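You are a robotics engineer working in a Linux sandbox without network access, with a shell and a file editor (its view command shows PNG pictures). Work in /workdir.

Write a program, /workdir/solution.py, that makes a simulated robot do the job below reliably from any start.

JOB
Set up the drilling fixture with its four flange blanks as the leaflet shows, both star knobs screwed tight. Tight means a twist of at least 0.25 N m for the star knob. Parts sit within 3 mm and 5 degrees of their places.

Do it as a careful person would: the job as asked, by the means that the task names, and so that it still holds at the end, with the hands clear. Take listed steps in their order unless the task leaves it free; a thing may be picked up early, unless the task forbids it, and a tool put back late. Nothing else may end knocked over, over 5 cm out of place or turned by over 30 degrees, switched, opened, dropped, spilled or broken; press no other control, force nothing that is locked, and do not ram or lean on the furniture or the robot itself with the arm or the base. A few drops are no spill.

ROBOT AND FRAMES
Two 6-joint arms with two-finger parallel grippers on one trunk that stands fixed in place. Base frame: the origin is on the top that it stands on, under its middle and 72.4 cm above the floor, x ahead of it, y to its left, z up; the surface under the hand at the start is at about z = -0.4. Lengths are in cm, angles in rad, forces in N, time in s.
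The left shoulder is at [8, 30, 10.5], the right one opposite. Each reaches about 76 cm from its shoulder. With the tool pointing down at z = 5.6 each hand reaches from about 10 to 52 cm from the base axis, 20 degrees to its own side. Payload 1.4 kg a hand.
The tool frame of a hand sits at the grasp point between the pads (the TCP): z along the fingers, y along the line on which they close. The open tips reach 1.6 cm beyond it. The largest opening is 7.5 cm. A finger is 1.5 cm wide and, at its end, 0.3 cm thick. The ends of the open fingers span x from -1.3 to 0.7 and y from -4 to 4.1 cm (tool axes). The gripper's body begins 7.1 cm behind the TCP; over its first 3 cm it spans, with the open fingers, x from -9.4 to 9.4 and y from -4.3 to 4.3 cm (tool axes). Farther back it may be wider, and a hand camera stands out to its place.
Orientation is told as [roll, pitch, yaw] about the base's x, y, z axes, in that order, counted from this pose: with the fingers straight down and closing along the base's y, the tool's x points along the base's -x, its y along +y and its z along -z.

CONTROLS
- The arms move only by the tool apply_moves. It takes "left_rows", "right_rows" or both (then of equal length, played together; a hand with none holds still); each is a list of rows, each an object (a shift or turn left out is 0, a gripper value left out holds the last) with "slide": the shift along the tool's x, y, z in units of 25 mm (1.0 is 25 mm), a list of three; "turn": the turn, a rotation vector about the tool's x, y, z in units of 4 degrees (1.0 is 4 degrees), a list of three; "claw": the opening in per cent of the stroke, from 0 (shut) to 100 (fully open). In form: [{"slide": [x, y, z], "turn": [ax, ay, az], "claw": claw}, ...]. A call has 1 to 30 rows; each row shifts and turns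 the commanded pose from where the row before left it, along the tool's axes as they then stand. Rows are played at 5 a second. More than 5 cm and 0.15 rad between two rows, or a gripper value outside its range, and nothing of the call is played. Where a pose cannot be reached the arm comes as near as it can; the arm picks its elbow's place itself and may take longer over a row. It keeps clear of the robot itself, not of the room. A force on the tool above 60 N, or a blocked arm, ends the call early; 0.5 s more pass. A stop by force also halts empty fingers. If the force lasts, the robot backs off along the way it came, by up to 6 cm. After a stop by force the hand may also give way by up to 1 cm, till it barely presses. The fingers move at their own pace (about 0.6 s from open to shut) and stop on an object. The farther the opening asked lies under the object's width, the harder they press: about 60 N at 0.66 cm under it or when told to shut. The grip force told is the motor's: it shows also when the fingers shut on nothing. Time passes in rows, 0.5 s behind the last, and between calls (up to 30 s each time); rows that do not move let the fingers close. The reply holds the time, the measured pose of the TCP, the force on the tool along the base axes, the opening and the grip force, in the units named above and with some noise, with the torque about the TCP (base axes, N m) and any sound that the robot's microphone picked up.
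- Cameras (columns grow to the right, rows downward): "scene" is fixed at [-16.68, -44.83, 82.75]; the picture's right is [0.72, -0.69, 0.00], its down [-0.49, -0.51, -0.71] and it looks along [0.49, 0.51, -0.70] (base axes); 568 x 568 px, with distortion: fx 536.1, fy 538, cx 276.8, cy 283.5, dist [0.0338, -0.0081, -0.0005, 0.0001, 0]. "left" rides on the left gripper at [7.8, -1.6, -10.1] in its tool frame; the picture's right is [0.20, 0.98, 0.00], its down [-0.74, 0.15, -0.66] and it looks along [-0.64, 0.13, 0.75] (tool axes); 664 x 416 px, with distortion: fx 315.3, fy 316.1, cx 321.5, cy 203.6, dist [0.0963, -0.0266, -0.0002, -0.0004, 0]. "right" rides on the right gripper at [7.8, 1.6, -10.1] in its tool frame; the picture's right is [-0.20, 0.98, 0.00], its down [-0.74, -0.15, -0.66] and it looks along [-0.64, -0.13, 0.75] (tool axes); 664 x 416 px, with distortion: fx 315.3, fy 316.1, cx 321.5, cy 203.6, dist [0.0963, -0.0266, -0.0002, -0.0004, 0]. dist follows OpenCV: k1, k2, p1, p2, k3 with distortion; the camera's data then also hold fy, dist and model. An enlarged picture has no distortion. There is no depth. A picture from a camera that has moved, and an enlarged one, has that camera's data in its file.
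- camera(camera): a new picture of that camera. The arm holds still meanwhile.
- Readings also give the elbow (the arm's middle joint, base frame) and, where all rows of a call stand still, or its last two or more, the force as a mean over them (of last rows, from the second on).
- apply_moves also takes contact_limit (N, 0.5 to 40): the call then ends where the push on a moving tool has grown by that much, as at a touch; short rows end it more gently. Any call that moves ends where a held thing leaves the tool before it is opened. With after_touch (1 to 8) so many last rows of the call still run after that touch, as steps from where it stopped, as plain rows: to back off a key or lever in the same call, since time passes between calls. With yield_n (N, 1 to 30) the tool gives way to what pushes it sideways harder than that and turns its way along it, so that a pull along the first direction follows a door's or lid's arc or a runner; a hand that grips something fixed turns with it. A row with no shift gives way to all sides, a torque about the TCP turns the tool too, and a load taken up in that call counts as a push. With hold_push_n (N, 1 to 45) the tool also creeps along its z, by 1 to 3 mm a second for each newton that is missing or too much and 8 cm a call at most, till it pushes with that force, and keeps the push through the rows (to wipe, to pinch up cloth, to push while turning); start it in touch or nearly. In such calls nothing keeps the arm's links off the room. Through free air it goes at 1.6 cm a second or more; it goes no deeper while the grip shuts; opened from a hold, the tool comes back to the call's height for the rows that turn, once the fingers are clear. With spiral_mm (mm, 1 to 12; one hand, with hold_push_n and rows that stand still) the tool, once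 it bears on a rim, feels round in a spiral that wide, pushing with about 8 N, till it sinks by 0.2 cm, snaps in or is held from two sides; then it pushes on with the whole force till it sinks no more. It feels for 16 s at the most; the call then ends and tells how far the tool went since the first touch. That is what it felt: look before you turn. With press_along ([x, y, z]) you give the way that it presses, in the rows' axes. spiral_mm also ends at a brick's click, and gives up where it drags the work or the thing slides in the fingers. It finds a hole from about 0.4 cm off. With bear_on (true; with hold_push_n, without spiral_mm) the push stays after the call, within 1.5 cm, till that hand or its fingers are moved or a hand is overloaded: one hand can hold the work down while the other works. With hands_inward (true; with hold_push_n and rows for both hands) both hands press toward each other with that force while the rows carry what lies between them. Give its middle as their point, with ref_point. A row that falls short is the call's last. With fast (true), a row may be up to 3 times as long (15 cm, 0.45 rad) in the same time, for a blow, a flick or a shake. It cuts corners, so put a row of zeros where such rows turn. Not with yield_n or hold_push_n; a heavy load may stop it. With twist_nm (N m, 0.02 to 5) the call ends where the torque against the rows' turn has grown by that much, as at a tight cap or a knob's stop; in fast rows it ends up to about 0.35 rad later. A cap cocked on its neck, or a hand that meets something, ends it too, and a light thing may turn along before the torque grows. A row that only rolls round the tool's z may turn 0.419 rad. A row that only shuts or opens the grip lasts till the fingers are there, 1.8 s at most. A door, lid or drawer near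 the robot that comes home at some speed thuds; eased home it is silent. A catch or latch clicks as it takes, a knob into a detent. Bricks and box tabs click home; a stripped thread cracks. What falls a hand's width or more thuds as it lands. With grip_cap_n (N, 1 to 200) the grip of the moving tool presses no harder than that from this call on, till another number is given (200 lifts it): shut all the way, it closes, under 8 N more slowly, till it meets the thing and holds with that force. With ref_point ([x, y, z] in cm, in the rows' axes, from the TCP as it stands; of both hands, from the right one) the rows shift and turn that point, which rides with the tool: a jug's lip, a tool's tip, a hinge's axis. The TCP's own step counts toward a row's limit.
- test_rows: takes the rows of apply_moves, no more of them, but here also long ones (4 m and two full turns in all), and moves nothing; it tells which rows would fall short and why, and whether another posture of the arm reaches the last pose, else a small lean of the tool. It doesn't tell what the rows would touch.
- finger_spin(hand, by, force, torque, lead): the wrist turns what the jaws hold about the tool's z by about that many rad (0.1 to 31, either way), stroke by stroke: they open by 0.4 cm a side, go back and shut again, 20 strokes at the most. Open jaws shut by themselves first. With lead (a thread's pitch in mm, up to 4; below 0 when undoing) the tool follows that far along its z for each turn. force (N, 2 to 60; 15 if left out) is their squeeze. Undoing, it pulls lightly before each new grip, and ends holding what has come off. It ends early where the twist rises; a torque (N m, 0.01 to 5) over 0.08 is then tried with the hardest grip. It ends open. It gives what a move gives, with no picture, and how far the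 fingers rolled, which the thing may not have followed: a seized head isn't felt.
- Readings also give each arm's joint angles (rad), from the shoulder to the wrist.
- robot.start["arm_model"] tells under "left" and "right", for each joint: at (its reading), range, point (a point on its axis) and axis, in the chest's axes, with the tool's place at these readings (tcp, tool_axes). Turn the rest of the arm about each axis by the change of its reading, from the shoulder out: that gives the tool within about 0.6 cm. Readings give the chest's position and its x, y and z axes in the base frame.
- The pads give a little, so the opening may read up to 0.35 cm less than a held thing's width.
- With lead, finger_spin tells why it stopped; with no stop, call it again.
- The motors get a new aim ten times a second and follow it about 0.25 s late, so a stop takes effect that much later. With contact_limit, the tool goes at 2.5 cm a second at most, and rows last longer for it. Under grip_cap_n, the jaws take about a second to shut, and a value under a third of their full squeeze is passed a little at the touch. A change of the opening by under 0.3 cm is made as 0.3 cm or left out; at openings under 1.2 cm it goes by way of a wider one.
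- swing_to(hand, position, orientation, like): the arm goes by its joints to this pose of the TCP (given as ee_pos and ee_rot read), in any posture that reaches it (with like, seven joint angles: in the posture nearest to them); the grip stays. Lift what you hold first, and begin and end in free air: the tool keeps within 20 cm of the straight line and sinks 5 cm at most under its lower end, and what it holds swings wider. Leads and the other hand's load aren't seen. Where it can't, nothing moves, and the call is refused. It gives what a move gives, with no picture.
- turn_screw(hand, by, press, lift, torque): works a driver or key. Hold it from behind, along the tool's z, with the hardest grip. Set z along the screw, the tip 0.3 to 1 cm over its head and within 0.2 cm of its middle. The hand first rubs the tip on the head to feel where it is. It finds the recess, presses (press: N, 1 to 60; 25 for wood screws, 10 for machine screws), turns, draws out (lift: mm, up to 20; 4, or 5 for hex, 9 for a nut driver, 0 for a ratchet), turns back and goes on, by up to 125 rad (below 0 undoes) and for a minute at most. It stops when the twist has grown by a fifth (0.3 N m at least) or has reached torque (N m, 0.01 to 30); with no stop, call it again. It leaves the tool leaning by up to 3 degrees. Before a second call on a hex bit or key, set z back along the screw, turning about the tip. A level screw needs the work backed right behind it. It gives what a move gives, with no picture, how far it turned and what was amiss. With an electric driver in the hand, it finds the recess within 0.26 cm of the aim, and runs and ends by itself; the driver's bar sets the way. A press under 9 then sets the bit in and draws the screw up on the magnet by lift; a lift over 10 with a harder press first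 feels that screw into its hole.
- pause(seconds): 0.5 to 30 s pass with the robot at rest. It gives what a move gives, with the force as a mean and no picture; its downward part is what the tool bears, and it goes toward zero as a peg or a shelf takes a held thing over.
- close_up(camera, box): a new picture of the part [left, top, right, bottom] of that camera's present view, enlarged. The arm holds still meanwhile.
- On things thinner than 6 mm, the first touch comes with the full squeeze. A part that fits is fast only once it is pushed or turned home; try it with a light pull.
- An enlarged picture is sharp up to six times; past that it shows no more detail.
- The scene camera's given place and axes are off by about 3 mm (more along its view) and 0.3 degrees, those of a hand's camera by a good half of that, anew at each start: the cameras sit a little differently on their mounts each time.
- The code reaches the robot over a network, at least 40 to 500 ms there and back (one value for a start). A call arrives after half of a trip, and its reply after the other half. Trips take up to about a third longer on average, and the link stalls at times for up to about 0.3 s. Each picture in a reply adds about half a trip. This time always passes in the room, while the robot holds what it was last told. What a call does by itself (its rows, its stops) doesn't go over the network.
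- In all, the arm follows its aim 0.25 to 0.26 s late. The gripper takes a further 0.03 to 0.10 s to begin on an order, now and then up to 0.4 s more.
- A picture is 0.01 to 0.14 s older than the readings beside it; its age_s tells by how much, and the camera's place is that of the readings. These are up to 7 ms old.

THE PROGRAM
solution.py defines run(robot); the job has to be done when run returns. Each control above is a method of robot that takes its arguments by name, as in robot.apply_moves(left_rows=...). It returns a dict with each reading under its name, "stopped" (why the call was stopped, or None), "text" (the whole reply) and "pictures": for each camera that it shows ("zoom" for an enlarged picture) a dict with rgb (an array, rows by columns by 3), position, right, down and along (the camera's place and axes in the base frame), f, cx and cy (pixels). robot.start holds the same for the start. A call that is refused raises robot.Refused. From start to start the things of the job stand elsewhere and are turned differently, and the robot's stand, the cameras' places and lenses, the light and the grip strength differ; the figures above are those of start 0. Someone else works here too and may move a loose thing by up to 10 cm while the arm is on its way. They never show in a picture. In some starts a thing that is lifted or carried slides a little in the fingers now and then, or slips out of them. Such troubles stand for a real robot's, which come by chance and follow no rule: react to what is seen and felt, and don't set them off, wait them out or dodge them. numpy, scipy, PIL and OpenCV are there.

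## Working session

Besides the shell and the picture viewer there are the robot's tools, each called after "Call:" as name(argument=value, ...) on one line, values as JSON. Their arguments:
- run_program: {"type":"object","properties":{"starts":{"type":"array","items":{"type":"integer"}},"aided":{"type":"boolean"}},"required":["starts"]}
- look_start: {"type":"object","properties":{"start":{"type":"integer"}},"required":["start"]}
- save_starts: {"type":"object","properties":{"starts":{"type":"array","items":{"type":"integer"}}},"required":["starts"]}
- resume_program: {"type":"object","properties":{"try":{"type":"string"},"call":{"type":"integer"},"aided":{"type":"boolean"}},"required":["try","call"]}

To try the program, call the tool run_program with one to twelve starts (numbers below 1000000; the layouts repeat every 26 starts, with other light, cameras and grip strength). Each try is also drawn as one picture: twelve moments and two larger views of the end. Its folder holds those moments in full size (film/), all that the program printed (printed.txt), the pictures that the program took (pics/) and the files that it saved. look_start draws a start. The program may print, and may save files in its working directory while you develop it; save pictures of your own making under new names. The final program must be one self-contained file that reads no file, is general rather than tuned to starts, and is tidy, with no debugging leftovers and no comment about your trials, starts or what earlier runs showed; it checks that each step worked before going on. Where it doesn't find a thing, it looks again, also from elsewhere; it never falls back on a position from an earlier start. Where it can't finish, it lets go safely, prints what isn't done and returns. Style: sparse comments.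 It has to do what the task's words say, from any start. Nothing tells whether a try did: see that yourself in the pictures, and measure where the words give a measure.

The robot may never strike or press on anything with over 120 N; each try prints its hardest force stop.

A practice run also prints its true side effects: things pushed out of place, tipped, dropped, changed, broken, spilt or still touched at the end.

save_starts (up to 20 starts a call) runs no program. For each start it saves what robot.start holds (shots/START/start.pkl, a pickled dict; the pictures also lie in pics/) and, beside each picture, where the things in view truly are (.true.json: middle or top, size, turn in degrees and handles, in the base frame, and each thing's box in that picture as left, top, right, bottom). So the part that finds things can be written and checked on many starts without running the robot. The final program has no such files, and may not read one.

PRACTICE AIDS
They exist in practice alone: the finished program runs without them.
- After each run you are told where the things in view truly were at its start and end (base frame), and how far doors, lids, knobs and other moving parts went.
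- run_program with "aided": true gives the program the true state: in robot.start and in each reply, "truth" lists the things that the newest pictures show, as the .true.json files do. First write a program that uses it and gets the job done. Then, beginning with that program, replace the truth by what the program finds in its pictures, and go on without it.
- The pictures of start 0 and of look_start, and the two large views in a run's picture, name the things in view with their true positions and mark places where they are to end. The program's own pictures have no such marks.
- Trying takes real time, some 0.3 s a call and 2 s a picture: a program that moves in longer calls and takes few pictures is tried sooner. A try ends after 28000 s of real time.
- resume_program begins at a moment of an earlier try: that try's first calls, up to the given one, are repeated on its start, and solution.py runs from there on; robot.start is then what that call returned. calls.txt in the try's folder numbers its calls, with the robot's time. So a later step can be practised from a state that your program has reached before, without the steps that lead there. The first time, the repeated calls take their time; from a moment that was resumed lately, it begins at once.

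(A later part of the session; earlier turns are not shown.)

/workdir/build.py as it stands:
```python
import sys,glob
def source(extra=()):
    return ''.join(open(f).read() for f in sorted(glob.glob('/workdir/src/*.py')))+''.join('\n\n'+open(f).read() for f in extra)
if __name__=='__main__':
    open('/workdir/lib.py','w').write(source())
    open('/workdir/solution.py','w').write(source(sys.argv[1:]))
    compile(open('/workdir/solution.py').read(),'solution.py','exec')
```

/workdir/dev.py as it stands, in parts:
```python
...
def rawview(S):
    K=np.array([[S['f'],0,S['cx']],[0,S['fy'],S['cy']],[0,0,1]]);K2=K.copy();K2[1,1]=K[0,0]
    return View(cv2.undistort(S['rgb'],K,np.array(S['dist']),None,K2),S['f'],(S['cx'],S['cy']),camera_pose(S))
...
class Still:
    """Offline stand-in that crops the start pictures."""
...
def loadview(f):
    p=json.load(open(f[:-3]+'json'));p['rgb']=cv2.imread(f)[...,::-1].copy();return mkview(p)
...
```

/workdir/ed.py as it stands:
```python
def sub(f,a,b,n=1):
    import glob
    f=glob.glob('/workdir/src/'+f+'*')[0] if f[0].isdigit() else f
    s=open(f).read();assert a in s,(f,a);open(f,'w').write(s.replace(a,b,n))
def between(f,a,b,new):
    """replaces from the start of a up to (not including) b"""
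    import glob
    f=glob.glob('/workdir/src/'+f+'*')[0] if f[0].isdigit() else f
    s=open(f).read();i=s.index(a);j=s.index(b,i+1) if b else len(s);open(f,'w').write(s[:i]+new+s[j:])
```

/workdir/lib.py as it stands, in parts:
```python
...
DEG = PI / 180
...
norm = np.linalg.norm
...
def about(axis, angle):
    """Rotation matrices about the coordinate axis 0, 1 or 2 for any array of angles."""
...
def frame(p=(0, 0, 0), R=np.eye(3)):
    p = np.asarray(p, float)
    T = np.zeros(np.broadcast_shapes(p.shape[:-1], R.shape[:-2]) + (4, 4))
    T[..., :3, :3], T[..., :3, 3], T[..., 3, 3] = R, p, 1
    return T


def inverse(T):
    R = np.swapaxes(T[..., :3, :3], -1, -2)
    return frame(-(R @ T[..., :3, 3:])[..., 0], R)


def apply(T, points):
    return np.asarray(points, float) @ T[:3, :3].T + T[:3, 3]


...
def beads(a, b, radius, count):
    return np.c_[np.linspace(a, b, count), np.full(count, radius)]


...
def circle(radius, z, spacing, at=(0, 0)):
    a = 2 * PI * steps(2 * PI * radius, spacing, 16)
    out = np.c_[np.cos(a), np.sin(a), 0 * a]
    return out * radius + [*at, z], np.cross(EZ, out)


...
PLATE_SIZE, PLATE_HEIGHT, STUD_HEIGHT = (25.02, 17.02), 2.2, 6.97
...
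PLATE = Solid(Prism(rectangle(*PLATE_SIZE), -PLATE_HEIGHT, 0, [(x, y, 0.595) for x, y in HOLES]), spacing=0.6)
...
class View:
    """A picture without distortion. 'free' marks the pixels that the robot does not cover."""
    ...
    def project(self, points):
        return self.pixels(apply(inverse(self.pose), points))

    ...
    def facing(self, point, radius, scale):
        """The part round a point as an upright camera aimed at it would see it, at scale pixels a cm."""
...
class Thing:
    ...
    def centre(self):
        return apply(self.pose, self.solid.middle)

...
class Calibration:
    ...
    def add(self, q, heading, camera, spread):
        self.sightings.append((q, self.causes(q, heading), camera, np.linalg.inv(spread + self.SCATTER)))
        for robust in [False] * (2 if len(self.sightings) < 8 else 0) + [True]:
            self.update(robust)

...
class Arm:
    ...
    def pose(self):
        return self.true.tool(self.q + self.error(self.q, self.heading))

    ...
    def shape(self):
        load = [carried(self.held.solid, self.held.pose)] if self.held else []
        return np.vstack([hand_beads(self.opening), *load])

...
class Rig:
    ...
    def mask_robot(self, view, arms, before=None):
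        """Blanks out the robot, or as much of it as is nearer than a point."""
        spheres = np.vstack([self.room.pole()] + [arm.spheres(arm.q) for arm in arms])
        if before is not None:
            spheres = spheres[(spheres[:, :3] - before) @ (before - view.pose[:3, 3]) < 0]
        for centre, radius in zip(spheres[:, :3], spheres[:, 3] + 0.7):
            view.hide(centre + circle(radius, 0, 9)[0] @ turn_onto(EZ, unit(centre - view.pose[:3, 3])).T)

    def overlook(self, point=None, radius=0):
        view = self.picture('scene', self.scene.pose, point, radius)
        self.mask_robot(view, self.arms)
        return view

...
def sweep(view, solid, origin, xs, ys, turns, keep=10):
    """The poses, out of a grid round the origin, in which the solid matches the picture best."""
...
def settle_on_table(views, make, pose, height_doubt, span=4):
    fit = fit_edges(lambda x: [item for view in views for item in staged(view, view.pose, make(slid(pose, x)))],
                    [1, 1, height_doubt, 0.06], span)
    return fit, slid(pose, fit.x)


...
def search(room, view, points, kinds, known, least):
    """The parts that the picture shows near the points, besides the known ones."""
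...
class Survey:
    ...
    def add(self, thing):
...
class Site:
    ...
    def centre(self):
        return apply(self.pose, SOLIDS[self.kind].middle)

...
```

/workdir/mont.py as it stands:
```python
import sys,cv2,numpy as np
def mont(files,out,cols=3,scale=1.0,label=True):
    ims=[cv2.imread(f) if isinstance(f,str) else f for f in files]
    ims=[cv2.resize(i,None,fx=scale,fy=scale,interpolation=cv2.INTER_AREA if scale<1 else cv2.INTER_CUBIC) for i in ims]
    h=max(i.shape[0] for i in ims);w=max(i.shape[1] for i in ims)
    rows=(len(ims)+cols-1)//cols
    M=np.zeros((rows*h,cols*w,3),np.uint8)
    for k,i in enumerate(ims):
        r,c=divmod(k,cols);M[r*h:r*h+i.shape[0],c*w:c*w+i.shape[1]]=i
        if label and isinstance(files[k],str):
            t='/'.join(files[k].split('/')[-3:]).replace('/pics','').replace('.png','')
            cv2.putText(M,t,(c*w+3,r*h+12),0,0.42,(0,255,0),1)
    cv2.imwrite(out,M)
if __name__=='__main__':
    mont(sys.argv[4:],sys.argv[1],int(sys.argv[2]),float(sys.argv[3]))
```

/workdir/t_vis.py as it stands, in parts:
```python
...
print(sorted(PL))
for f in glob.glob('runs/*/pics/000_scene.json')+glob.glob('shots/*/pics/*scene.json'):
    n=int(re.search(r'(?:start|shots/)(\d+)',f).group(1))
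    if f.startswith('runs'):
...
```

```bash
cd /workdir && grep -n "POLE" -B1 -A3 src/25_clear.py | head -30; cat > t_z.py <<'EOF'
from dev import *
r=Still(0);rig=Rig(r)
d='runs/037_start175/pics/'
def ld(n):
    v=loadview(d+'%03d_zoom.png'%n);rig.mask_robot(v,[]);return v
whole=ld(16);z=ld(17)
guesses = sweep(whole, PLATE, frame([0, 0, rig.room.level + PLATE_HEIGHT]), np.arange(20, 52, 0.7),np.arange(-44, 44, 0.7), about(2, np.arange(-180, 0, 4) * DEG))
tried = [settle_on_table([whole], fixture, pose, 0.6) for pose in guesses]
for f,p in sorted(tried, key=lambda pair: -pair[0].score * pair[0].count / (pair[0].count + 100))[:4]:
    f2,p2=settle_on_table([z],fixture,p,1.0,6)
    print(round(f.score,2),f.count,p[:3,3],'|',round(f2.score,2),f2.count,p2[:3,3],np.sqrt(np.diag(f2.spread)))
print(whole.pose[:3,3])
cv2.imwrite('/tmp/a.png',np.hstack([(v.rgb[...,::-1]*(0.5+0.5*v.free[...,None])).astype(np.uint8) for v in (whole,z)]))
EOF
python t_z.py
```

```text
92-ARM_BASES = [slab(9.2, width, -1, top, (6, y)) for width, top in ((22, 2), (18.8, 6.3)) for y in (30, -30)]
93:POLE = np.vstack([[0, 0, 3, 5.4], beads((0, 0, 8), (-15.6, 0, 55), 3.4, 17),
94-                  beads((-15.6, 0, 57), (-11, 0, 66), 6.5, 3)])
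95-STAND = [column(5.6, -1, 0.7), column(4.95, 0, 9), slab(9, 22, -1, 1, (5.2, 30)), slab(9, 22, -1, 1, (5.2, -30)),
96-         slab(7.6, 9, 0, 9, (6, 30)), slab(7.6, 9, 0, 9, (6, -30))]
0.87 99 [34.265  8.921  1.955] | 0.93 98 [34.254  8.818  2.   ] [0.172 0.043 0.234 0.004]
0.87 99 [34.364  8.913  1.866] | 0.93 98 [34.262  8.82   1.988] [0.172 0.043 0.234 0.004]
0.86 100 [34.486  8.919  1.741] | 0.93 98 [34.272  8.821  1.976] [0.172 0.043 0.234 0.004]
0.86 98 [34.126  8.927  2.072] | 0.93 98 [34.245  8.816  2.012] [0.172 0.043 0.234 0.004]
[-42.99  -3.95 122.06]
```

View /tmp/a.png

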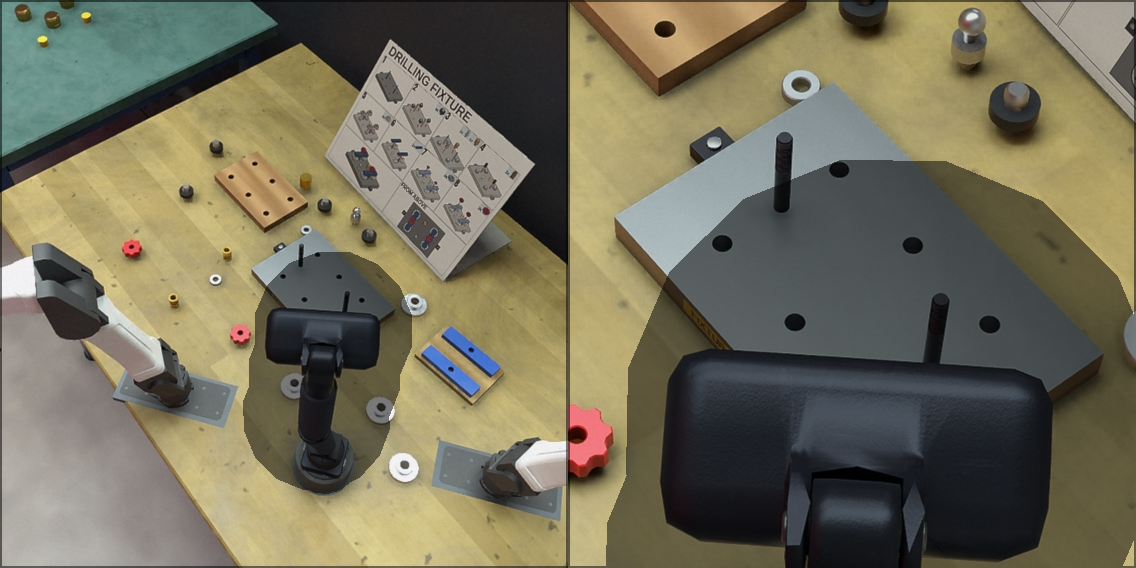

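```bash
cd /workdir && cat > t_z.py <<'EOF'
from dev import *
import re
H=np.vstack([beads((0, 0, 8), (-15.6, 0, 55), 3.4, 17),beads((-15.6, 0, 56), (-12, 0, 64), 3.4, 4),beads((-11,-3.3,66),(-11,3.3,66),3.4,4)])
ims=[];seen=set()
for f in sorted(glob.glob('runs/0[23]*/pics/000_scene.json')+glob.glob('shots/*/pics/*scene.json')):
    n=int(re.search(r'(?:start|shots/)(\d+)',f).group(1))
    if n in seen: continue
    seen.add(n);p=json.load(open(f));p['rgb']=cv2.imread(f[:-4]+'png')[...,::-1].copy();v=rawview(p)
    u=v.project(np.array([-11,0,66.]))
    if not((u>15).all() and (u<553).all()): continue
    im=cv2.copyMakeBorder((255*(v.rgb[...,::-1]/255.)**.6).astype(np.uint8),150,150,150,150,0)
    for c in H[-9:]:
        z=apply(inverse(v.pose),c[:3])[2];cv2.circle(im,tuple((v.project(c[:3])+150).astype(int)),int(v.f*(c[3]+.7)/z),(0,255,0),1)
    x,y=u.astype(int)+150;im=im[y-110:y+110,x-110:x+110].copy();cv2.putText(im,str(n),(3,14),0,.5,(0,255,255),1);ims.append(im)
print(len(ims));ims=ims[:12]
while len(ims)%6: ims.append(0*ims[0])
cv2.imwrite('/tmp/a.png',np.vstack([np.hstack(ims[i:i+6]) for i in range(0,len(ims),6)]))
EOF
python t_z.py
```

```text
31
```

View /tmp/a.png

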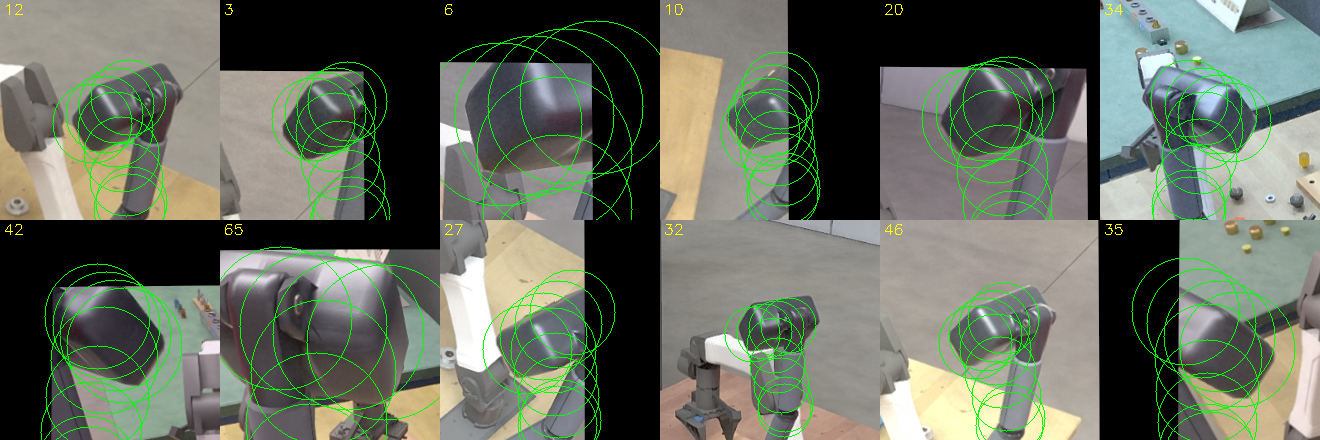

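Call:
save_starts(starts=[1000,1001,1002,1003,1004,1005,1006,1007,1008,1009,1010,1011,1012,1013,1014,1015,1016,1017,1018,1019])

```text
shots/1000: start.pkl, pics/000_scene.true.json, pics/000_right.true.json, pics/000_left.true.json
shots/1001: start.pkl, pics/000_scene.true.json, pics/000_right.true.json, pics/000_left.true.json
shots/1002: start.pkl, pics/000_scene.true.json, pics/000_right.true.json, pics/000_left.true.json
shots/1003: start.pkl, pics/000_scene.true.json, pics/000_right.true.json, pics/000_left.true.json
shots/1004: start.pkl, pics/000_scene.true.json, pics/000_right.true.json, pics/000_left.true.json
shots/1005: start.pkl, pics/000_scene.true.json, pics/000_right.true.json, pics/000_left.true.json
shots/1006: start.pkl, pics/000_scene.true.json, pics/000_right.true.json, pics/000_left.true.json
shots/1007: start.pkl, pics/000_scene.true.json, pics/000_right.true.json, pics/000_left.true.json
shots/1008: start.pkl, pics/000_scene.true.json, pics/000_right.true.json, pics/000_left.true.json
shots/1009: start.pkl, pics/000_scene.true.json, pics/000_right.true.json, pics/000_left.true.json
shots/1010: start.pkl, pics/000_scene.true.json, pics/000_right.true.json, pics/000_left.true.json
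shots/1011: start.pkl, pics/000_scene.true.json, pics/000_right.true.json, pics/000_left.true.json
shots/1012: start.pkl, pics/000_scene.true.json, pics/000_right.true.json, pics/000_left.true.json
shots/1013: start.pkl, pics/000_scene.true.json, pics/000_right.true.json, pics/000_left.true.json
shots/1014: start.pkl, pics/000_scene.true.json, pics/000_right.true.json, pics/000_left.true.json
shots/1015: start.pkl, pics/000_scene.true.json, pics/000_right.true.json, pics/000_left.true.json
shots/1016: start.pkl, pics/000_scene.true.json, pics/000_right.true.json, pics/000_left.true.json
shots/1017: start.pkl, pics/000_scene.true.json, pics/000_right.true.json, pics/000_left.true.json
shots/1018: start.pkl, pics/000_scene.true.json, pics/000_right.true.json, pics/000_left.true.json
shots/1019: start.pkl, pics/000_scene.true.json, pics/000_right.true.json, pics/000_left.true.json
```

Call:
save_starts(starts=[1020,1021,1022,1023,1024,1025,1026,1027,1028,1029,1030,1031,1032,1033,1034,1035,1036,1037,1038,1039])

```text
shots/1020: start.pkl, pics/000_scene.true.json, pics/000_right.true.json, pics/000_left.true.json
shots/1021: start.pkl, pics/000_scene.true.json, pics/000_right.true.json, pics/000_left.true.json
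shots/1022: start.pkl, pics/000_scene.true.json, pics/000_right.true.json, pics/000_left.true.json
shots/1023: start.pkl, pics/000_scene.true.json, pics/000_right.true.json, pics/000_left.true.json
shots/1024: start.pkl, pics/000_scene.true.json, pics/000_right.true.json, pics/000_left.true.json
shots/1025: start.pkl, pics/000_scene.true.json, pics/000_right.true.json, pics/000_left.true.json
shots/1026: start.pkl, pics/000_scene.true.json, pics/000_right.true.json, pics/000_left.true.json
shots/1027: start.pkl, pics/000_scene.true.json, pics/000_right.true.json, pics/000_left.true.json
shots/1028: start.pkl, pics/000_scene.true.json, pics/000_right.true.json, pics/000_left.true.json
shots/1029: start.pkl, pics/000_scene.true.json, pics/000_right.true.json, pics/000_left.true.json
shots/1030: start.pkl, pics/000_scene.true.json, pics/000_right.true.json, pics/000_left.true.json
shots/1031: start.pkl, pics/000_scene.true.json, pics/000_right.true.json, pics/000_left.true.json
shots/1032: start.pkl, pics/000_scene.true.json, pics/000_right.true.json, pics/000_left.true.json
shots/1033: start.pkl, pics/000_scene.true.json, pics/000_right.true.json, pics/000_left.true.json
shots/1034: start.pkl, pics/000_scene.true.json, pics/000_right.true.json, pics/000_left.true.json
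shots/1035: start.pkl, pics/000_scene.true.json, pics/000_right.true.json, pics/000_left.true.json
shots/1036: start.pkl, pics/000_scene.true.json, pics/000_right.true.json, pics/000_left.true.json
shots/1037: start.pkl, pics/000_scene.true.json, pics/000_right.true.json, pics/000_left.true.json
shots/1038: start.pkl, pics/000_scene.true.json, pics/000_right.true.json, pics/000_left.true.json
shots/1039: start.pkl, pics/000_scene.true.json, pics/000_right.true.json, pics/000_left.true.json
```

Call:
save_starts(starts=[1053,1059,1064,1079,1085,1090,1105,1111,1116,1131,1137,1142,1157,1163,1168,1061,1087,1113,1055,1081])

```text
shots/1053: start.pkl, pics/000_scene.true.json, pics/000_right.true.json, pics/000_left.true.json
shots/1059: start.pkl, pics/000_scene.true.json, pics/000_right.true.json, pics/000_left.true.json
shots/1064: start.pkl, pics/000_scene.true.json, pics/000_right.true.json, pics/000_left.true.json
shots/1079: start.pkl, pics/000_scene.true.json, pics/000_right.true.json, pics/000_left.true.json
shots/1085: start.pkl, pics/000_scene.true.json, pics/000_right.true.json, pics/000_left.true.json
shots/1090: start.pkl, pics/000_scene.true.json, pics/000_right.true.json, pics/000_left.true.json
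shots/1105: start.pkl, pics/000_scene.true.json, pics/000_right.true.json, pics/000_left.true.json
shots/1111: start.pkl, pics/000_scene.true.json, pics/000_right.true.json, pics/000_left.true.json
shots/1116: start.pkl, pics/000_scene.true.json, pics/000_right.true.json, pics/000_left.true.json
shots/1131: start.pkl, pics/000_scene.true.json, pics/000_right.true.json, pics/000_left.true.json
shots/1137: start.pkl, pics/000_scene.true.json, pics/000_right.true.json, pics/000_left.true.json
shots/1142: start.pkl, pics/000_scene.true.json, pics/000_right.true.json, pics/000_left.true.json
shots/1157: start.pkl, pics/000_scene.true.json, pics/000_right.true.json, pics/000_left.true.json
shots/1163: start.pkl, pics/000_scene.true.json, pics/000_right.true.json, pics/000_left.true.json
shots/1168: start.pkl, pics/000_scene.true.json, pics/000_right.true.json, pics/000_left.true.json
shots/1061: start.pkl, pics/000_scene.true.json, pics/000_right.true.json, pics/000_left.true.json
shots/1087: start.pkl, pics/000_scene.true.json, pics/000_right.true.json, pics/000_left.true.json
shots/1113: start.pkl, pics/000_scene.true.json, pics/000_right.true.json, pics/000_left.true.json
shots/1055: start.pkl, pics/000_scene.true.json, pics/000_right.true.json, pics/000_left.true.json
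shots/1081: start.pkl, pics/000_scene.true.json, pics/000_right.true.json, pics/000_left.true.json
```

```bash
cd /workdir; python - <<'EOF'
from ed import *
sub('25','''POLE = np.vstack([[0, 0, 3, 5.4], beads((0, 0, 8), (-15.6, 0, 55), 3.4, 17),
                  beads((-15.6, 0, 57), (-11, 0, 66), 6.5, 3)])''','''POLE = np.vstack([[0, 0, 3, 5.4], beads((0, 0, 8), (-15.6, 0, 55), 3.4, 17), beads((-16, 0, 58), (-17, 0, 66), 3, 4),
                  beads((-11.3, -3.3, 66), (-11.3, 3.3, 66), 3.1, 4)])''')
EOF
python build.py; cat src/70_spot.py
```

```text
# ---------------------------------------------------------------- finding the parts

RESTING_TILTS = {'pin': (0, 25, 51, 90, 128, 180), 'ball': (0, 55, 96), 'puck': (0, 55, 90, 180), 'spring': (0, 50, 90),
                 'flange': (0, 25, 90, 132, 180), 'washer': (0, 30, 90), 'knob': (0, 48, 90, 180),
                 'clamp': (0, 39, 90, 180)}
ON_END, DIRECTIONS = 89, 12


def tilted(kind, tilt):
    return about(1 if (kind, tilt) == ('clamp', ON_END) else 0, tilt * DEG)


def coarse_scale(kind):
    return 5 if kind == 'clamp' else 9


@functools.lru_cache(None)
def templates(kind, any_tilt, elevation, distance):
    """A part's edges in all its resting poses, seen from the south: column, row and direction of each point."""
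    solid, turns, cells, sizes = SOLIDS[kind], [], [], []
    R = about(0, -PI / 2 - elevation * DEG)
    camera = frame(-distance * R[:, 2], R)
    view = View(np.zeros((201, 201, 1), np.uint8), coarse_scale(kind) * distance, (100, 100), camera)
    for tilt in [*RESTING_TILTS[kind], *(20, 40, 65, ON_END, 115, 140, 160) * any_tilt]:
        headings = range(0, 360, {'clamp': 6, 'ball': 8, 'pin': 10}.get(kind, 15))
        if tilt in (0, 180):
            headings = {'clamp': range(0, 180, 6), 'knob': range(0, 45, 9)}.get(kind, [0])
        for heading in headings:
            turn = about(2, heading * DEG) @ tilted(kind, tilt)
            _, uv, across = outline(view, solid, frame(-turn @ solid.middle, turn))
            direction = np.round(np.arctan2(across[:, 1], across[:, 0]) / PI * DIRECTIONS) % DIRECTIONS
            turns.append(turn)
            cells.append(np.c_[np.round(uv - 100), direction][np.linspace(0, len(uv) - 1, 64).astype(int)])
            sizes.append(len(uv) * solid.spacing)
    return np.array(turns), np.array(cells, np.int32), np.array(sizes)


def edge_layers(crop):
    """At half the crop's size: how clearly an edge of each direction passes each pixel."""
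    strength = norm(crop.slopes(), axis=2)
    clear = strength / (1 + 0.5 * strength + 0.5 * cv2.dilate(strength, np.ones((3, 3), np.uint8)))
    a = 2 * PI * np.arange(DIRECTIONS) / DIRECTIONS
    layers = np.maximum(crop.slopes() @ np.float32([np.cos(a), np.sin(a)]) / (strength[..., None] + 1e-6), 0) ** 2
    layers = cv2.dilate(layers * clear[..., None], np.ones((3, 3), np.uint8))
    layers = cv2.GaussianBlur(layers, (0, 0), 1.3)[::2, ::2]
    return layers - 0.5 * cv2.GaussianBlur(layers, (0, 0), 4)


def guesses(room, crop, layers, kind, reach):
    """The resting poses of a part that match the middle of the crop best, with their merits."""
    scale = coarse_scale(kind)
    sight, distance = crop.pose[:3, 2], crop.f / scale / 2
    elevation = 7 * round(np.arcsin(-sight[2]) / DEG / 7)
    turns, cells, sizes = templates(kind, kind == room.long_lost, elevation, 18 if distance < 30 else 70)
    way = np.arange(-int(reach * scale), int(reach * scale) + 1)
    spots = np.array([(u, v) for u in way for v in way[u % 2::2]]) + crop.centre.astype(int) // 2
    stride = np.array([DIRECTIONS, DIRECTIONS * layers.shape[1], 1], np.int32)
    scores = np.array([layers.take((spots @ stride[:2])[:, None] + c @ stride, mode='clip').mean(1) for c in cells])
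    merits = (scores.max(1) - 0.12 + 0.04 * (turns[:, 2, 2] > 0.99)) * sizes ** 0.5
    bearing = about(2, np.arctan2(crop.pose[1, 0], crop.pose[0, 0]))
    found = []
    for k in np.argsort(-merits)[:16]:
        R = bearing @ turns[k]
        if scores[k].max() > 0.2 and all(angle_between(R[:, 2], pose[:3, 2]) > 0.4 for _, _, pose in found):
            middle = crop.pose[:3, 3] + distance * crop.rays(2 * spots[scores[k].argmax()])
            found.append((merits[k], kind, frame(middle - R @ SOLIDS[kind].middle, R)))
    return found[:6 if kind == 'pin' else 3]


def grounded(room, solid, pose, eye):
    """The poses along the line of sight in which the solid rests on the table, a board or the fixture."""
    middle = apply(pose, solid.middle)
    ray = (middle - eye) / (middle - eye)[2]
    lowest = apply(pose, solid.hull)[:, 2].min()
    tops = [thing.blocks()[0] for thing in room.furniture if thing.kind in ('plate', 'board')]

    def depth(top, level):
        return top.distance(np.r_[(middle + ray * (level - lowest))[:2], top.pose[2, 3]])

    levels = [top.pose[2, 3] + top.half[2] for top in tops]
    levels = [level for top, level in zip(tops, levels) if depth(top, level) < -0.2]
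    if not levels or all(depth(top, room.level) > 0 for top in tops):
        levels.append(room.level)
    for level in room.plate[2, 3] + np.array([1, 2, 3.2, 4.5, 6]):
        if room.gap_to_fitted(apply(pose, solid.hull) + ray * (level - lowest) - 0.5 * EZ) < 0.4:
            levels.append(level)
    return [shifted(pose, ray * (level - lowest)) for level in levels]


def swayed(solid, pose, x):
    """The pose shifted, and turned about the solid's middle, along the base's axes."""
    R = rot(x[3:6]) @ pose[:3, :3]
    return frame(apply(pose, solid.middle) + x[:3] - R @ solid.middle, R)


def colours(view, thing):
    """Lower quartile, median and upper quartile of the thing's tones; lightness counts from its surroundings."""
    middle = apply(inverse(view.pose), thing.centre())
    way = np.linspace(-1.4, 1.4, 27) * thing.solid.reach
    uv = view.pixels(middle + np.array(list(itertools.product(way, way, [0]))))
    uv = uv[view.shows(uv)]
    back = inverse(thing.pose)
    behind = view.pose[:3, 3] + view.rays(uv) * (middle[2] + 2 * thing.solid.reach)
    own = thing.solid.hides(apply(back, behind), apply(back, view.pose[:3, 3]))
    if own.all() or not own.any():
        return np.zeros((3, 3))
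    tones = sample(view.tones(1.0), uv)
    return np.percentile(tones[own] - [np.percentile(tones[~own, 0], 70), 0, 0], [20, 50, 80], axis=0).T


def looks_like(view, thing):
    light, red, yellow = colours(view, thing)
    grey = -0.25 < yellow[0] < 0.27 and -0.17 < red[0] < 0.24
    return {'pin': grey and light[0] < -0.12, 'puck': yellow[2] > 0.5 and 0.1 < red[2] < 0.7,
            'spring': yellow[0] > 0.6 and red[1] < 0.6, 'knob': red[0] > 0.27 and red[1] > 0.75 * yellow[1],
            'clamp': yellow[1] < -0.14 and red[0] < -0.05, 'washer': grey and light[1] > -0.75,
            'ball': grey and light[1] > -1, 'flange': grey and light[1] > -0.9}[thing.kind]


def refit(view, thing, covers, sigma=(0.5, 0.5, 0.3, 0.12, 0.12, 0.2), span=0.3, last_width=None):
    """Fits a part's pose to the picture; 'score' is the share of its edges that are there."""
    solid, pose = thing.solid, thing.pose
    scale = view.f / norm(thing.centre() - view.pose[:3, 3])
    fit = fit_edges(lambda x: staged(view, view.pose, [Thing(thing.kind, swayed(solid, pose, x))], covers),
                    sigma, span * scale, last_width=last_width or max(0.9, 0.045 * scale))
    found = Thing(thing.kind, swayed(solid, pose, fit.x))
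    found.score, found.eye = fit.weakest, view.pose[:3, 3]
    found.shown = fit.count / max(len(solid.edges(apply(inverse(found.pose), view.pose[:3, 3]))[0]), 1)
    evidence = fit.weakest - 0.25 + 0.05 * (found.pose[2, 2] > 0.95)
    facing = abs(found.pose[:3, 2] @ unit(found.eye - found.centre()))
    if facing < 0.3 and thing.kind == 'washer' or facing > 0.93 and thing.kind == 'ball':
        evidence *= 0.4
    found.merit = evidence * (fit.count * solid.spacing) ** 0.5
    found.quality = evidence * min(found.shown, 1) ** 2
    return found


def right_way_up(view, thing, covers):
    """Tells apart the two ways up of a pin by its edges, and of a clamp by its dark pegs on the blue bar."""
    both = [thing, refit(view, thing.flipped(), covers)]
    if thing.kind == 'clamp':
        away, facing = sorted(both, key=lambda t: t.pose[:3, 2] @ (t.centre() - t.eye))
        points = apply(facing.pose, [[(x * side, 0, 0.6) for x in (4.5, 2.5)] for side in (1, -1)])
        uv = view.project(points)
        uv = uv[view.shows(uv).all(1) & (unit(points[:, 0] - thing.eye) @ facing.pose[:3, 2] > 0.2)]
        peg, bar = sample(view.tones(1.0), uv)[..., 2].mean(0) if len(uv) else (0, 0)
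        if bar < -0.11:
            return facing if peg > 0.4 * bar else away
        if abs(thing.pose[2, 1]) < 0.8:
            return thing
    return max(both, key=lambda t: t.merit)


def identify(room, view, point, kinds, reach=1.7):
    """The part that the picture shows near the point, if any."""
    crop = view.facing(point, reach + 3.3, 18)
    layers = edge_layers(crop)
    found = [(*guess, crop) for kind in kinds if kind != 'clamp' for guess in guesses(room, crop, layers, kind, reach)]
    if 'clamp' in kinds and (len(kinds) == 1 or np.percentile(crop.tones(1.0)[60:-60, 60:-60, 2], 15) < -0.12):
        crop = view.facing(point, 13, 10)
        found += [(*guess, crop) for guess in guesses(room, crop, edge_layers(crop), 'clamp', 6.5)]
    found = [guess for guess in found if guess[0] > 1.7 or looks_like(guess[3], Thing(*guess[1:3]))]
    found.sort(key=lambda guess: -guess[0])
    scale = np.clip(view.f / norm(point - view.pose[:3, 3]), 12, 24)
    best = None
    for merit, kind, guess, _ in found[:8]:
        if merit < 0.55 * found[0][0]:
            break
        for pose in grounded(room, SOLIDS[kind], guess, view.pose[:3, 3]):
            near = view.facing(Thing(kind, pose).centre(), 1.4 * SOLIDS[kind].reach, scale)
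            thing = refit(near, Thing(kind, pose), room.near(Thing(kind, pose)))
            if ((best is None or thing.merit > best.merit) and room.has_room_for(thing) and
                    (thing.score > 0.68 or looks_like(near, thing))):
                best = thing
    if best:
        best.quality *= min(1, view.f / norm(point - view.pose[:3, 3]) / 12)
    return best


def notable_points(room, view):
    """Places on the table where edges of many directions meet."""
    scale = view.f / norm(view.on_level(np.array(view.free.shape[::-1]) * [0.5, 0.4], room.level) - view.pose[:3, 3])
    field = view.edge_field(0.7)
    found = np.zeros((0, 3))
    for blur in (0.9 * max(scale, 6), 0.55 * max(scale, 6)):
        variety = cv2.GaussianBlur(norm(field, axis=2), (0, 0), blur)
        variety -= norm(cv2.GaussianBlur(field, (0, 0), blur), axis=2)
        variety -= np.median(variety[view.free > 0]) if view.free.any() else 0
        peaks = np.argwhere((variety == cv2.dilate(variety, np.ones((5, 5)))) & (variety > 0.8 / max(blur, 9)))
        for peak in peaks[np.argsort(-variety[tuple(peaks.T)])]:
            point = view.on_level(peak[::-1], room.level + 1.5)
            if (norm(found - point, axis=1) > 1.8).all():
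                found = np.vstack([found, point])
    sharp = view.f / norm(found - view.pose[:3, 3], axis=1) > 5
    return found[sharp & room.is_open(found)]


def in_line(view, thing, point, margin):
    """Whether the point lies before or behind the thing."""
    hull = cv2.convexHull(np.float32(view.project(apply(thing.pose, thing.solid.hull))))
    inward = cv2.pointPolygonTest(hull, tuple(view.project(point)), True)
    return inward > -margin * view.f / norm(point - view.pose[:3, 3])


def unexplained(room, view):
    """A copy of the view without the edges of the fixture and its fitted parts."""
    things = fixture(room.plate) + room.fitted
    scale = view.f / norm(room.plate[:3, 3] + 2 * EZ - view.pose[:3, 3])
    fit = fit_edges(lambda x: staged(view, nudged(view.pose, x), things), [0.2] * 3 + [0.008] * 3, 0.25 * scale,
                    last_width=max(0.07 * scale, 1))
    view = View(view.rgb, view.f, view.centre, view.pose, view.free.copy())
    back = view.pose @ inverse(nudged(view.pose, fit.x))
    for _, _, solid, pose, others in staged(view, view.pose, [Thing(t.kind, back @ t.pose, t.solid) for t in things]):
        _, uv, across = outline(view, solid, pose, others)
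        for middle, along in zip(uv, across[:, ::-1] * [1, -1] * solid.spacing * scale / 2):
            ends = np.int32(np.round([middle - along, middle + along]))
            cv2.polylines(view.free, [ends], False, 0, int(0.22 * scale) + 1)
    return view


def fixture_points(room, view, kind):
    """Places all over the fixture at which a part may have come to rest."""
    counts = (4, 2) if kind == 'clamp' else (8, 5)
    spots = list(itertools.product(*(((np.arange(n) + 0.5) / n - 0.5) * side for n, side in zip(counts, PLATE_SIZE))))
    points = []
    for pile in apply(room.plate, [[(x, y, z) for z in (6, 4.3, 2.8, 0.8)] for x, y in spots + STUDS]):
        points += [point + 0.7 * EZ for point in pile[:-1] if room.gap_to_fitted(point) < 1][:1] + [pile[-1]]
    points = np.array(points)
    inside = (abs(view.project(points) / view.free.shape[::-1] - 0.5) < 0.5).all(1)
    return points[inside & (apply(inverse(view.pose), points)[:, 2] > 8)]


def search(room, view, points, kinds, known, least):
    """The parts that the picture shows near the points, besides the known ones."""
    found, kept = [], []
    for point in points:
        if not any(in_line(view, thing, point, 0.6) for thing in known):
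            thing = identify(room, view, point, kinds)
            if thing and thing.score > least and thing.shown > 0.3:
                found.append(thing)
    for thing in sorted(found, key=lambda t: -t.merit):
        if not any(in_line(view, other, thing.centre(), 0.1) for other in [*known, *kept]):
            kept.append(thing)
    return kept
```

```bash
cd /workdir && cat >> dev.py <<'EOF'
def startrig(d):
    """Rig on a start picture; d = shots/N or runs/X"""
    if os.path.exists(d+'/start.pkl'): S=pickle.load(open(d+'/start.pkl','rb'))
    else:
        S=pickle.load(open('/workdir/shots/0/start.pkl','rb'));p=json.load(open(d+'/pics/000_scene.json'));p['rgb']=cv2.imread(d+'/pics/000_scene.png')[...,::-1].copy();S['pictures']['scene']=p
    def close_up(camera,box):
        v=rawview(S['pictures'][camera]);l,t,rr,b=map(int,box);k=v.rgb.shape[1]/(rr-l)
        return {'pictures':{'zoom':dict(rgb=cv2.resize(v.rgb[t:b,l:rr],None,fx=k,fy=k,interpolation=cv2.INTER_CUBIC),f=v.f*k,cx=(v.centre[0]-l+.5)*k-.5,cy=(v.centre[1]-t+.5)*k-.5)}}
    return Rig(SimpleNamespace(start=S,close_up=close_up,Refused=Still.Refused))
EOF
cat > t_pl.py <<'EOF'
from dev import *
import re
from multiprocessing import Pool
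PL=pickle.load(open('/tmp/vis.pkl','rb'))[0]
def one(d):
    cv2.setNumThreads(1);n=int(re.search(r'(?:start|shots/)(\d+)',d).group(1))
    rig=startrig(d);whole=rig.overlook();out=[]
    guesses = sweep(whole, PLATE, frame([0, 0, rig.room.level + PLATE_HEIGHT]), np.arange(20, 52, 0.7),np.arange(-44, 44, 0.7), about(2, np.arange(-180, 0, 4) * DEG))
    tried = [settle_on_table([whole], fixture, pose, 0.6) for pose in guesses]
    for f,p in sorted(tried, key=lambda pair: -pair[0].score * pair[0].count / (pair[0].count + 100)):
        v=rig.overlook(p[:3,3],17);f2,p2=settle_on_table([v],fixture,p,1.0,6)
        f3,p3=settle_on_table([View(v.rgb,v.f,v.centre,v.pose)],fixture,p2,1.0,3)
        out.append((f2.score,f2.count,f3.score,f3.count,*p2[:3,3],np.arctan2(p2[1,0],p2[0,0])/DEG,norm(p3[:3,3]-p2[:3,3])))
    return n,rig.scene.pose[:3,3],np.array(out)
D={}
for d in sorted(glob.glob('runs/03[0-24-7]*'))+glob.glob('shots/*'): D[int(re.search(r'(?:start|shots/)(\d+)',d).group(1))]=d
with Pool(4) as p: R=p.map(one,[D[n] for n in sorted(D)])
pickle.dump(R,open('/tmp/pl.pkl','wb'))
EOF
time python t_pl.py; cat > t_z.py <<'EOF'
from dev import *
R=pickle.load(open('/tmp/pl.pkl','rb'));PL=pickle.load(open('/tmp/vis.pkl','rb'))[0]
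T=[];F=[]
for n,eye,o in R:
    P=PL[n%26];true=(norm(o[:,4:6]-P[:2,3],axis=1)<2.2)&(abs(o[:,7]-np.arctan2(P[1,0],P[0,0])/DEG)<4)
    k=np.argmax(true) if true.any() else 0
    T.append((o[k,2]*o[k,3]*true.any(),n,k,eye.round(),o[k].round(2),P[:2,3].round(1)))
    F+=[(x[2]*x[3],n,i,x.round(2),P[:2,3].round(1)) for i,x in enumerate(o) if not true[i]]
print(len(R))
for t in sorted(T,key=lambda t:t[0])[:16]: print(*t)
print()
for t in sorted(F,key=lambda t:-t[0])[:10]: print(*t)
EOF
python t_z.py
```

```text
163
0.0 13 0 [ 49.  92. 120.] [   0.28  202.      0.15  430.     43.22   -1.01    1.04 -132.01    0.38] [33.   8.8]
0.0 50 0 [59. 67. 94.] [   0.18  236.      0.15  419.     49.87  -43.11    0.7  -140.67    0.2 ] [32.7  8.9]
0.0 76 0 [ 80. 104.  99.] [  0.25 197.     0.16 427.    34.41 -42.36   0.7  -94.85   0.32] [32.7  8.9]
0.0 123 0 [51. 66. 95.] [  0.17 159.     0.11 428.    43.45 -43.89   1.6  -71.33   0.09] [34.1  8.6]
0.0 1007 0 [54. 68. 93.] [  0.32 162.     0.16 428.    43.41 -43.78   2.01 -75.54   0.64] [34.1  8.6]
0.0 1012 0 [ 63. 127. 143.] [   0.15  428.      0.15  428.     50.9   -39.63    1.55 -138.24    0.  ] [32.7  8.9]
0.0 1038 0 [ 72.  99. 110.] [   0.31  185.      0.21  427.     43.74    2.51    1.84 -138.12    1.42] [32.7  8.9]
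0.0 1059 0 [ 56.  93. 119.] [   0.28  168.      0.17  429.     45.36    2.79    2.29 -130.63    0.83] [34.1  8.6]
0.0 1064 0 [ 72. 119. 147.] [   0.11  428.      0.11  428.     51.06  -12.79    2.15 -135.28    0.04] [32.7  8.9]
0.0 1079 0 [ 55.  87. 121.] [  0.31 136.     0.14 429.    32.58 -44.5    2.07 -78.08   1.56] [33.   8.8]
0.0 1105 0 [53. 64. 95.] [   0.2   304.      0.15  430.     42.78   -1.25    1.17 -132.      0.02] [33.   8.8]
0.0 1157 0 [ 58.  90. 119.] [   0.24  239.      0.16  428.     42.82   -0.59    2.03 -132.17    0.12] [33.   8.8]
0.0 1168 0 [ 79. 129. 135.] [   0.53   79.      0.15  428.     38.87   -0.21    1.71 -137.88    0.41] [32.7  8.9]
59.77502296667596 1031 0 [ -7. -84. 124.] [  0.47  66.     0.14 430.    39.28 -14.03   1.49 -75.39   0.91] [ 39.5 -13.6]
119.30693238163697 19 0 [56. 64. 95.] [   0.75   87.      0.28  430.     34.36    8.95    1.64 -126.61    0.17] [34.1  8.6]
121.99801563303139 1111 0 [ 50. 157. 109.] [   0.46  113.      0.29  419.     33.81    8.31    2.07 -127.1     0.04] [34.1  8.6]

155.00315594395033 51 7 [  0.36 428.     0.36 428.    36.53 -17.17   1.19 -90.49   0.02] [ 36.4 -24.3]
154.97202160630752 51 8 [  0.36 428.     0.36 428.    36.53 -17.18   1.19 -90.49   0.02] [ 36.4 -24.3]
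153.50188696553013 6 6 [  0.41 352.     0.36 428.    41.32 -25.12   1.15 -76.64   0.03] [ 40.2 -18.1]
153.5013437889224 6 5 [  0.41 352.     0.36 428.    41.32 -25.12   1.15 -76.64   0.04] [ 40.2 -18.1]
153.49756581600002 6 7 [  0.41 352.     0.36 428.    41.32 -25.12   1.15 -76.64   0.04] [ 40.2 -18.1]
153.17848505186356 4 7 [  0.36 413.     0.36 430.    33.54  -1.64   1.1  -90.56   0.01] [33.9  5.3]
153.16750437826244 4 8 [  0.36 413.     0.36 430.    33.54  -1.64   1.1  -90.56   0.01] [33.9  5.3]
151.4625897416428 160 5 [  0.4  359.     0.35 428.    34.08  -1.55   1.5  -90.54   0.  ] [33.9  5.3]
151.45127795549718 160 4 [  0.4  359.     0.35 428.    34.08  -1.55   1.5  -90.54   0.  ] [33.9  5.3]
145.39653777389745 66 5 [  0.39 319.     0.34 430.    29.57 -21.93   2.18 -94.99   0.04] [ 28.6 -29.5]
real	4m21.755s
user	8m24.978s
sys	0m9.712s
```

```bash
cd /workdir; cat > t_crop.py <<'EOF'
from dev import *
d=sys.argv[1];P=np.array([float(x) for x in sys.argv[2].split(',')]);a,b=int(sys.argv[3]),int(sys.argv[4]);N=int(sys.argv[5]);rad=float(sys.argv[6]) if len(sys.argv)>6 else 7
ims=[]
for f in sorted(glob.glob(f'runs/{d}/pics/*_zoom.png'),key=lambda f:int(os.path.basename(f).split('_')[0])):
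    n=int(os.path.basename(f).split('_')[0])
    if not a<=n<=b: continue
    v=loadview(f);u=v.project(P)
    if apply(inverse(v.pose),P)[2]<5 or not((u>10).all() and (u<np.array(v.rgb.shape[1::-1])-10).all()): continue
    c=v.facing(P,rad,100/rad);im=(255*(c.rgb[:200,:200,::-1]/255.)**.75).astype(np.uint8).copy();cv2.putText(im,'%d d%.0f'%(n,norm(P-v.pose[:3,3])),(3,14),0,.45,(0,255,0),1);ims.append(im)
print(len(ims));ims=[ims[int(k)] for k in np.unique(np.linspace(0,len(ims)-1,N).astype(int))]
while len(ims)%7: ims.append(0*ims[0])
cv2.imwrite('/tmp/a.png',np.vstack([np.hstack(ims[i:i+7]) for i in range(0,len(ims),7)]))
EOF
python t_crop.py 037_start179 27.1,-3.7,0.6 0 330 28
```

```text
64
```

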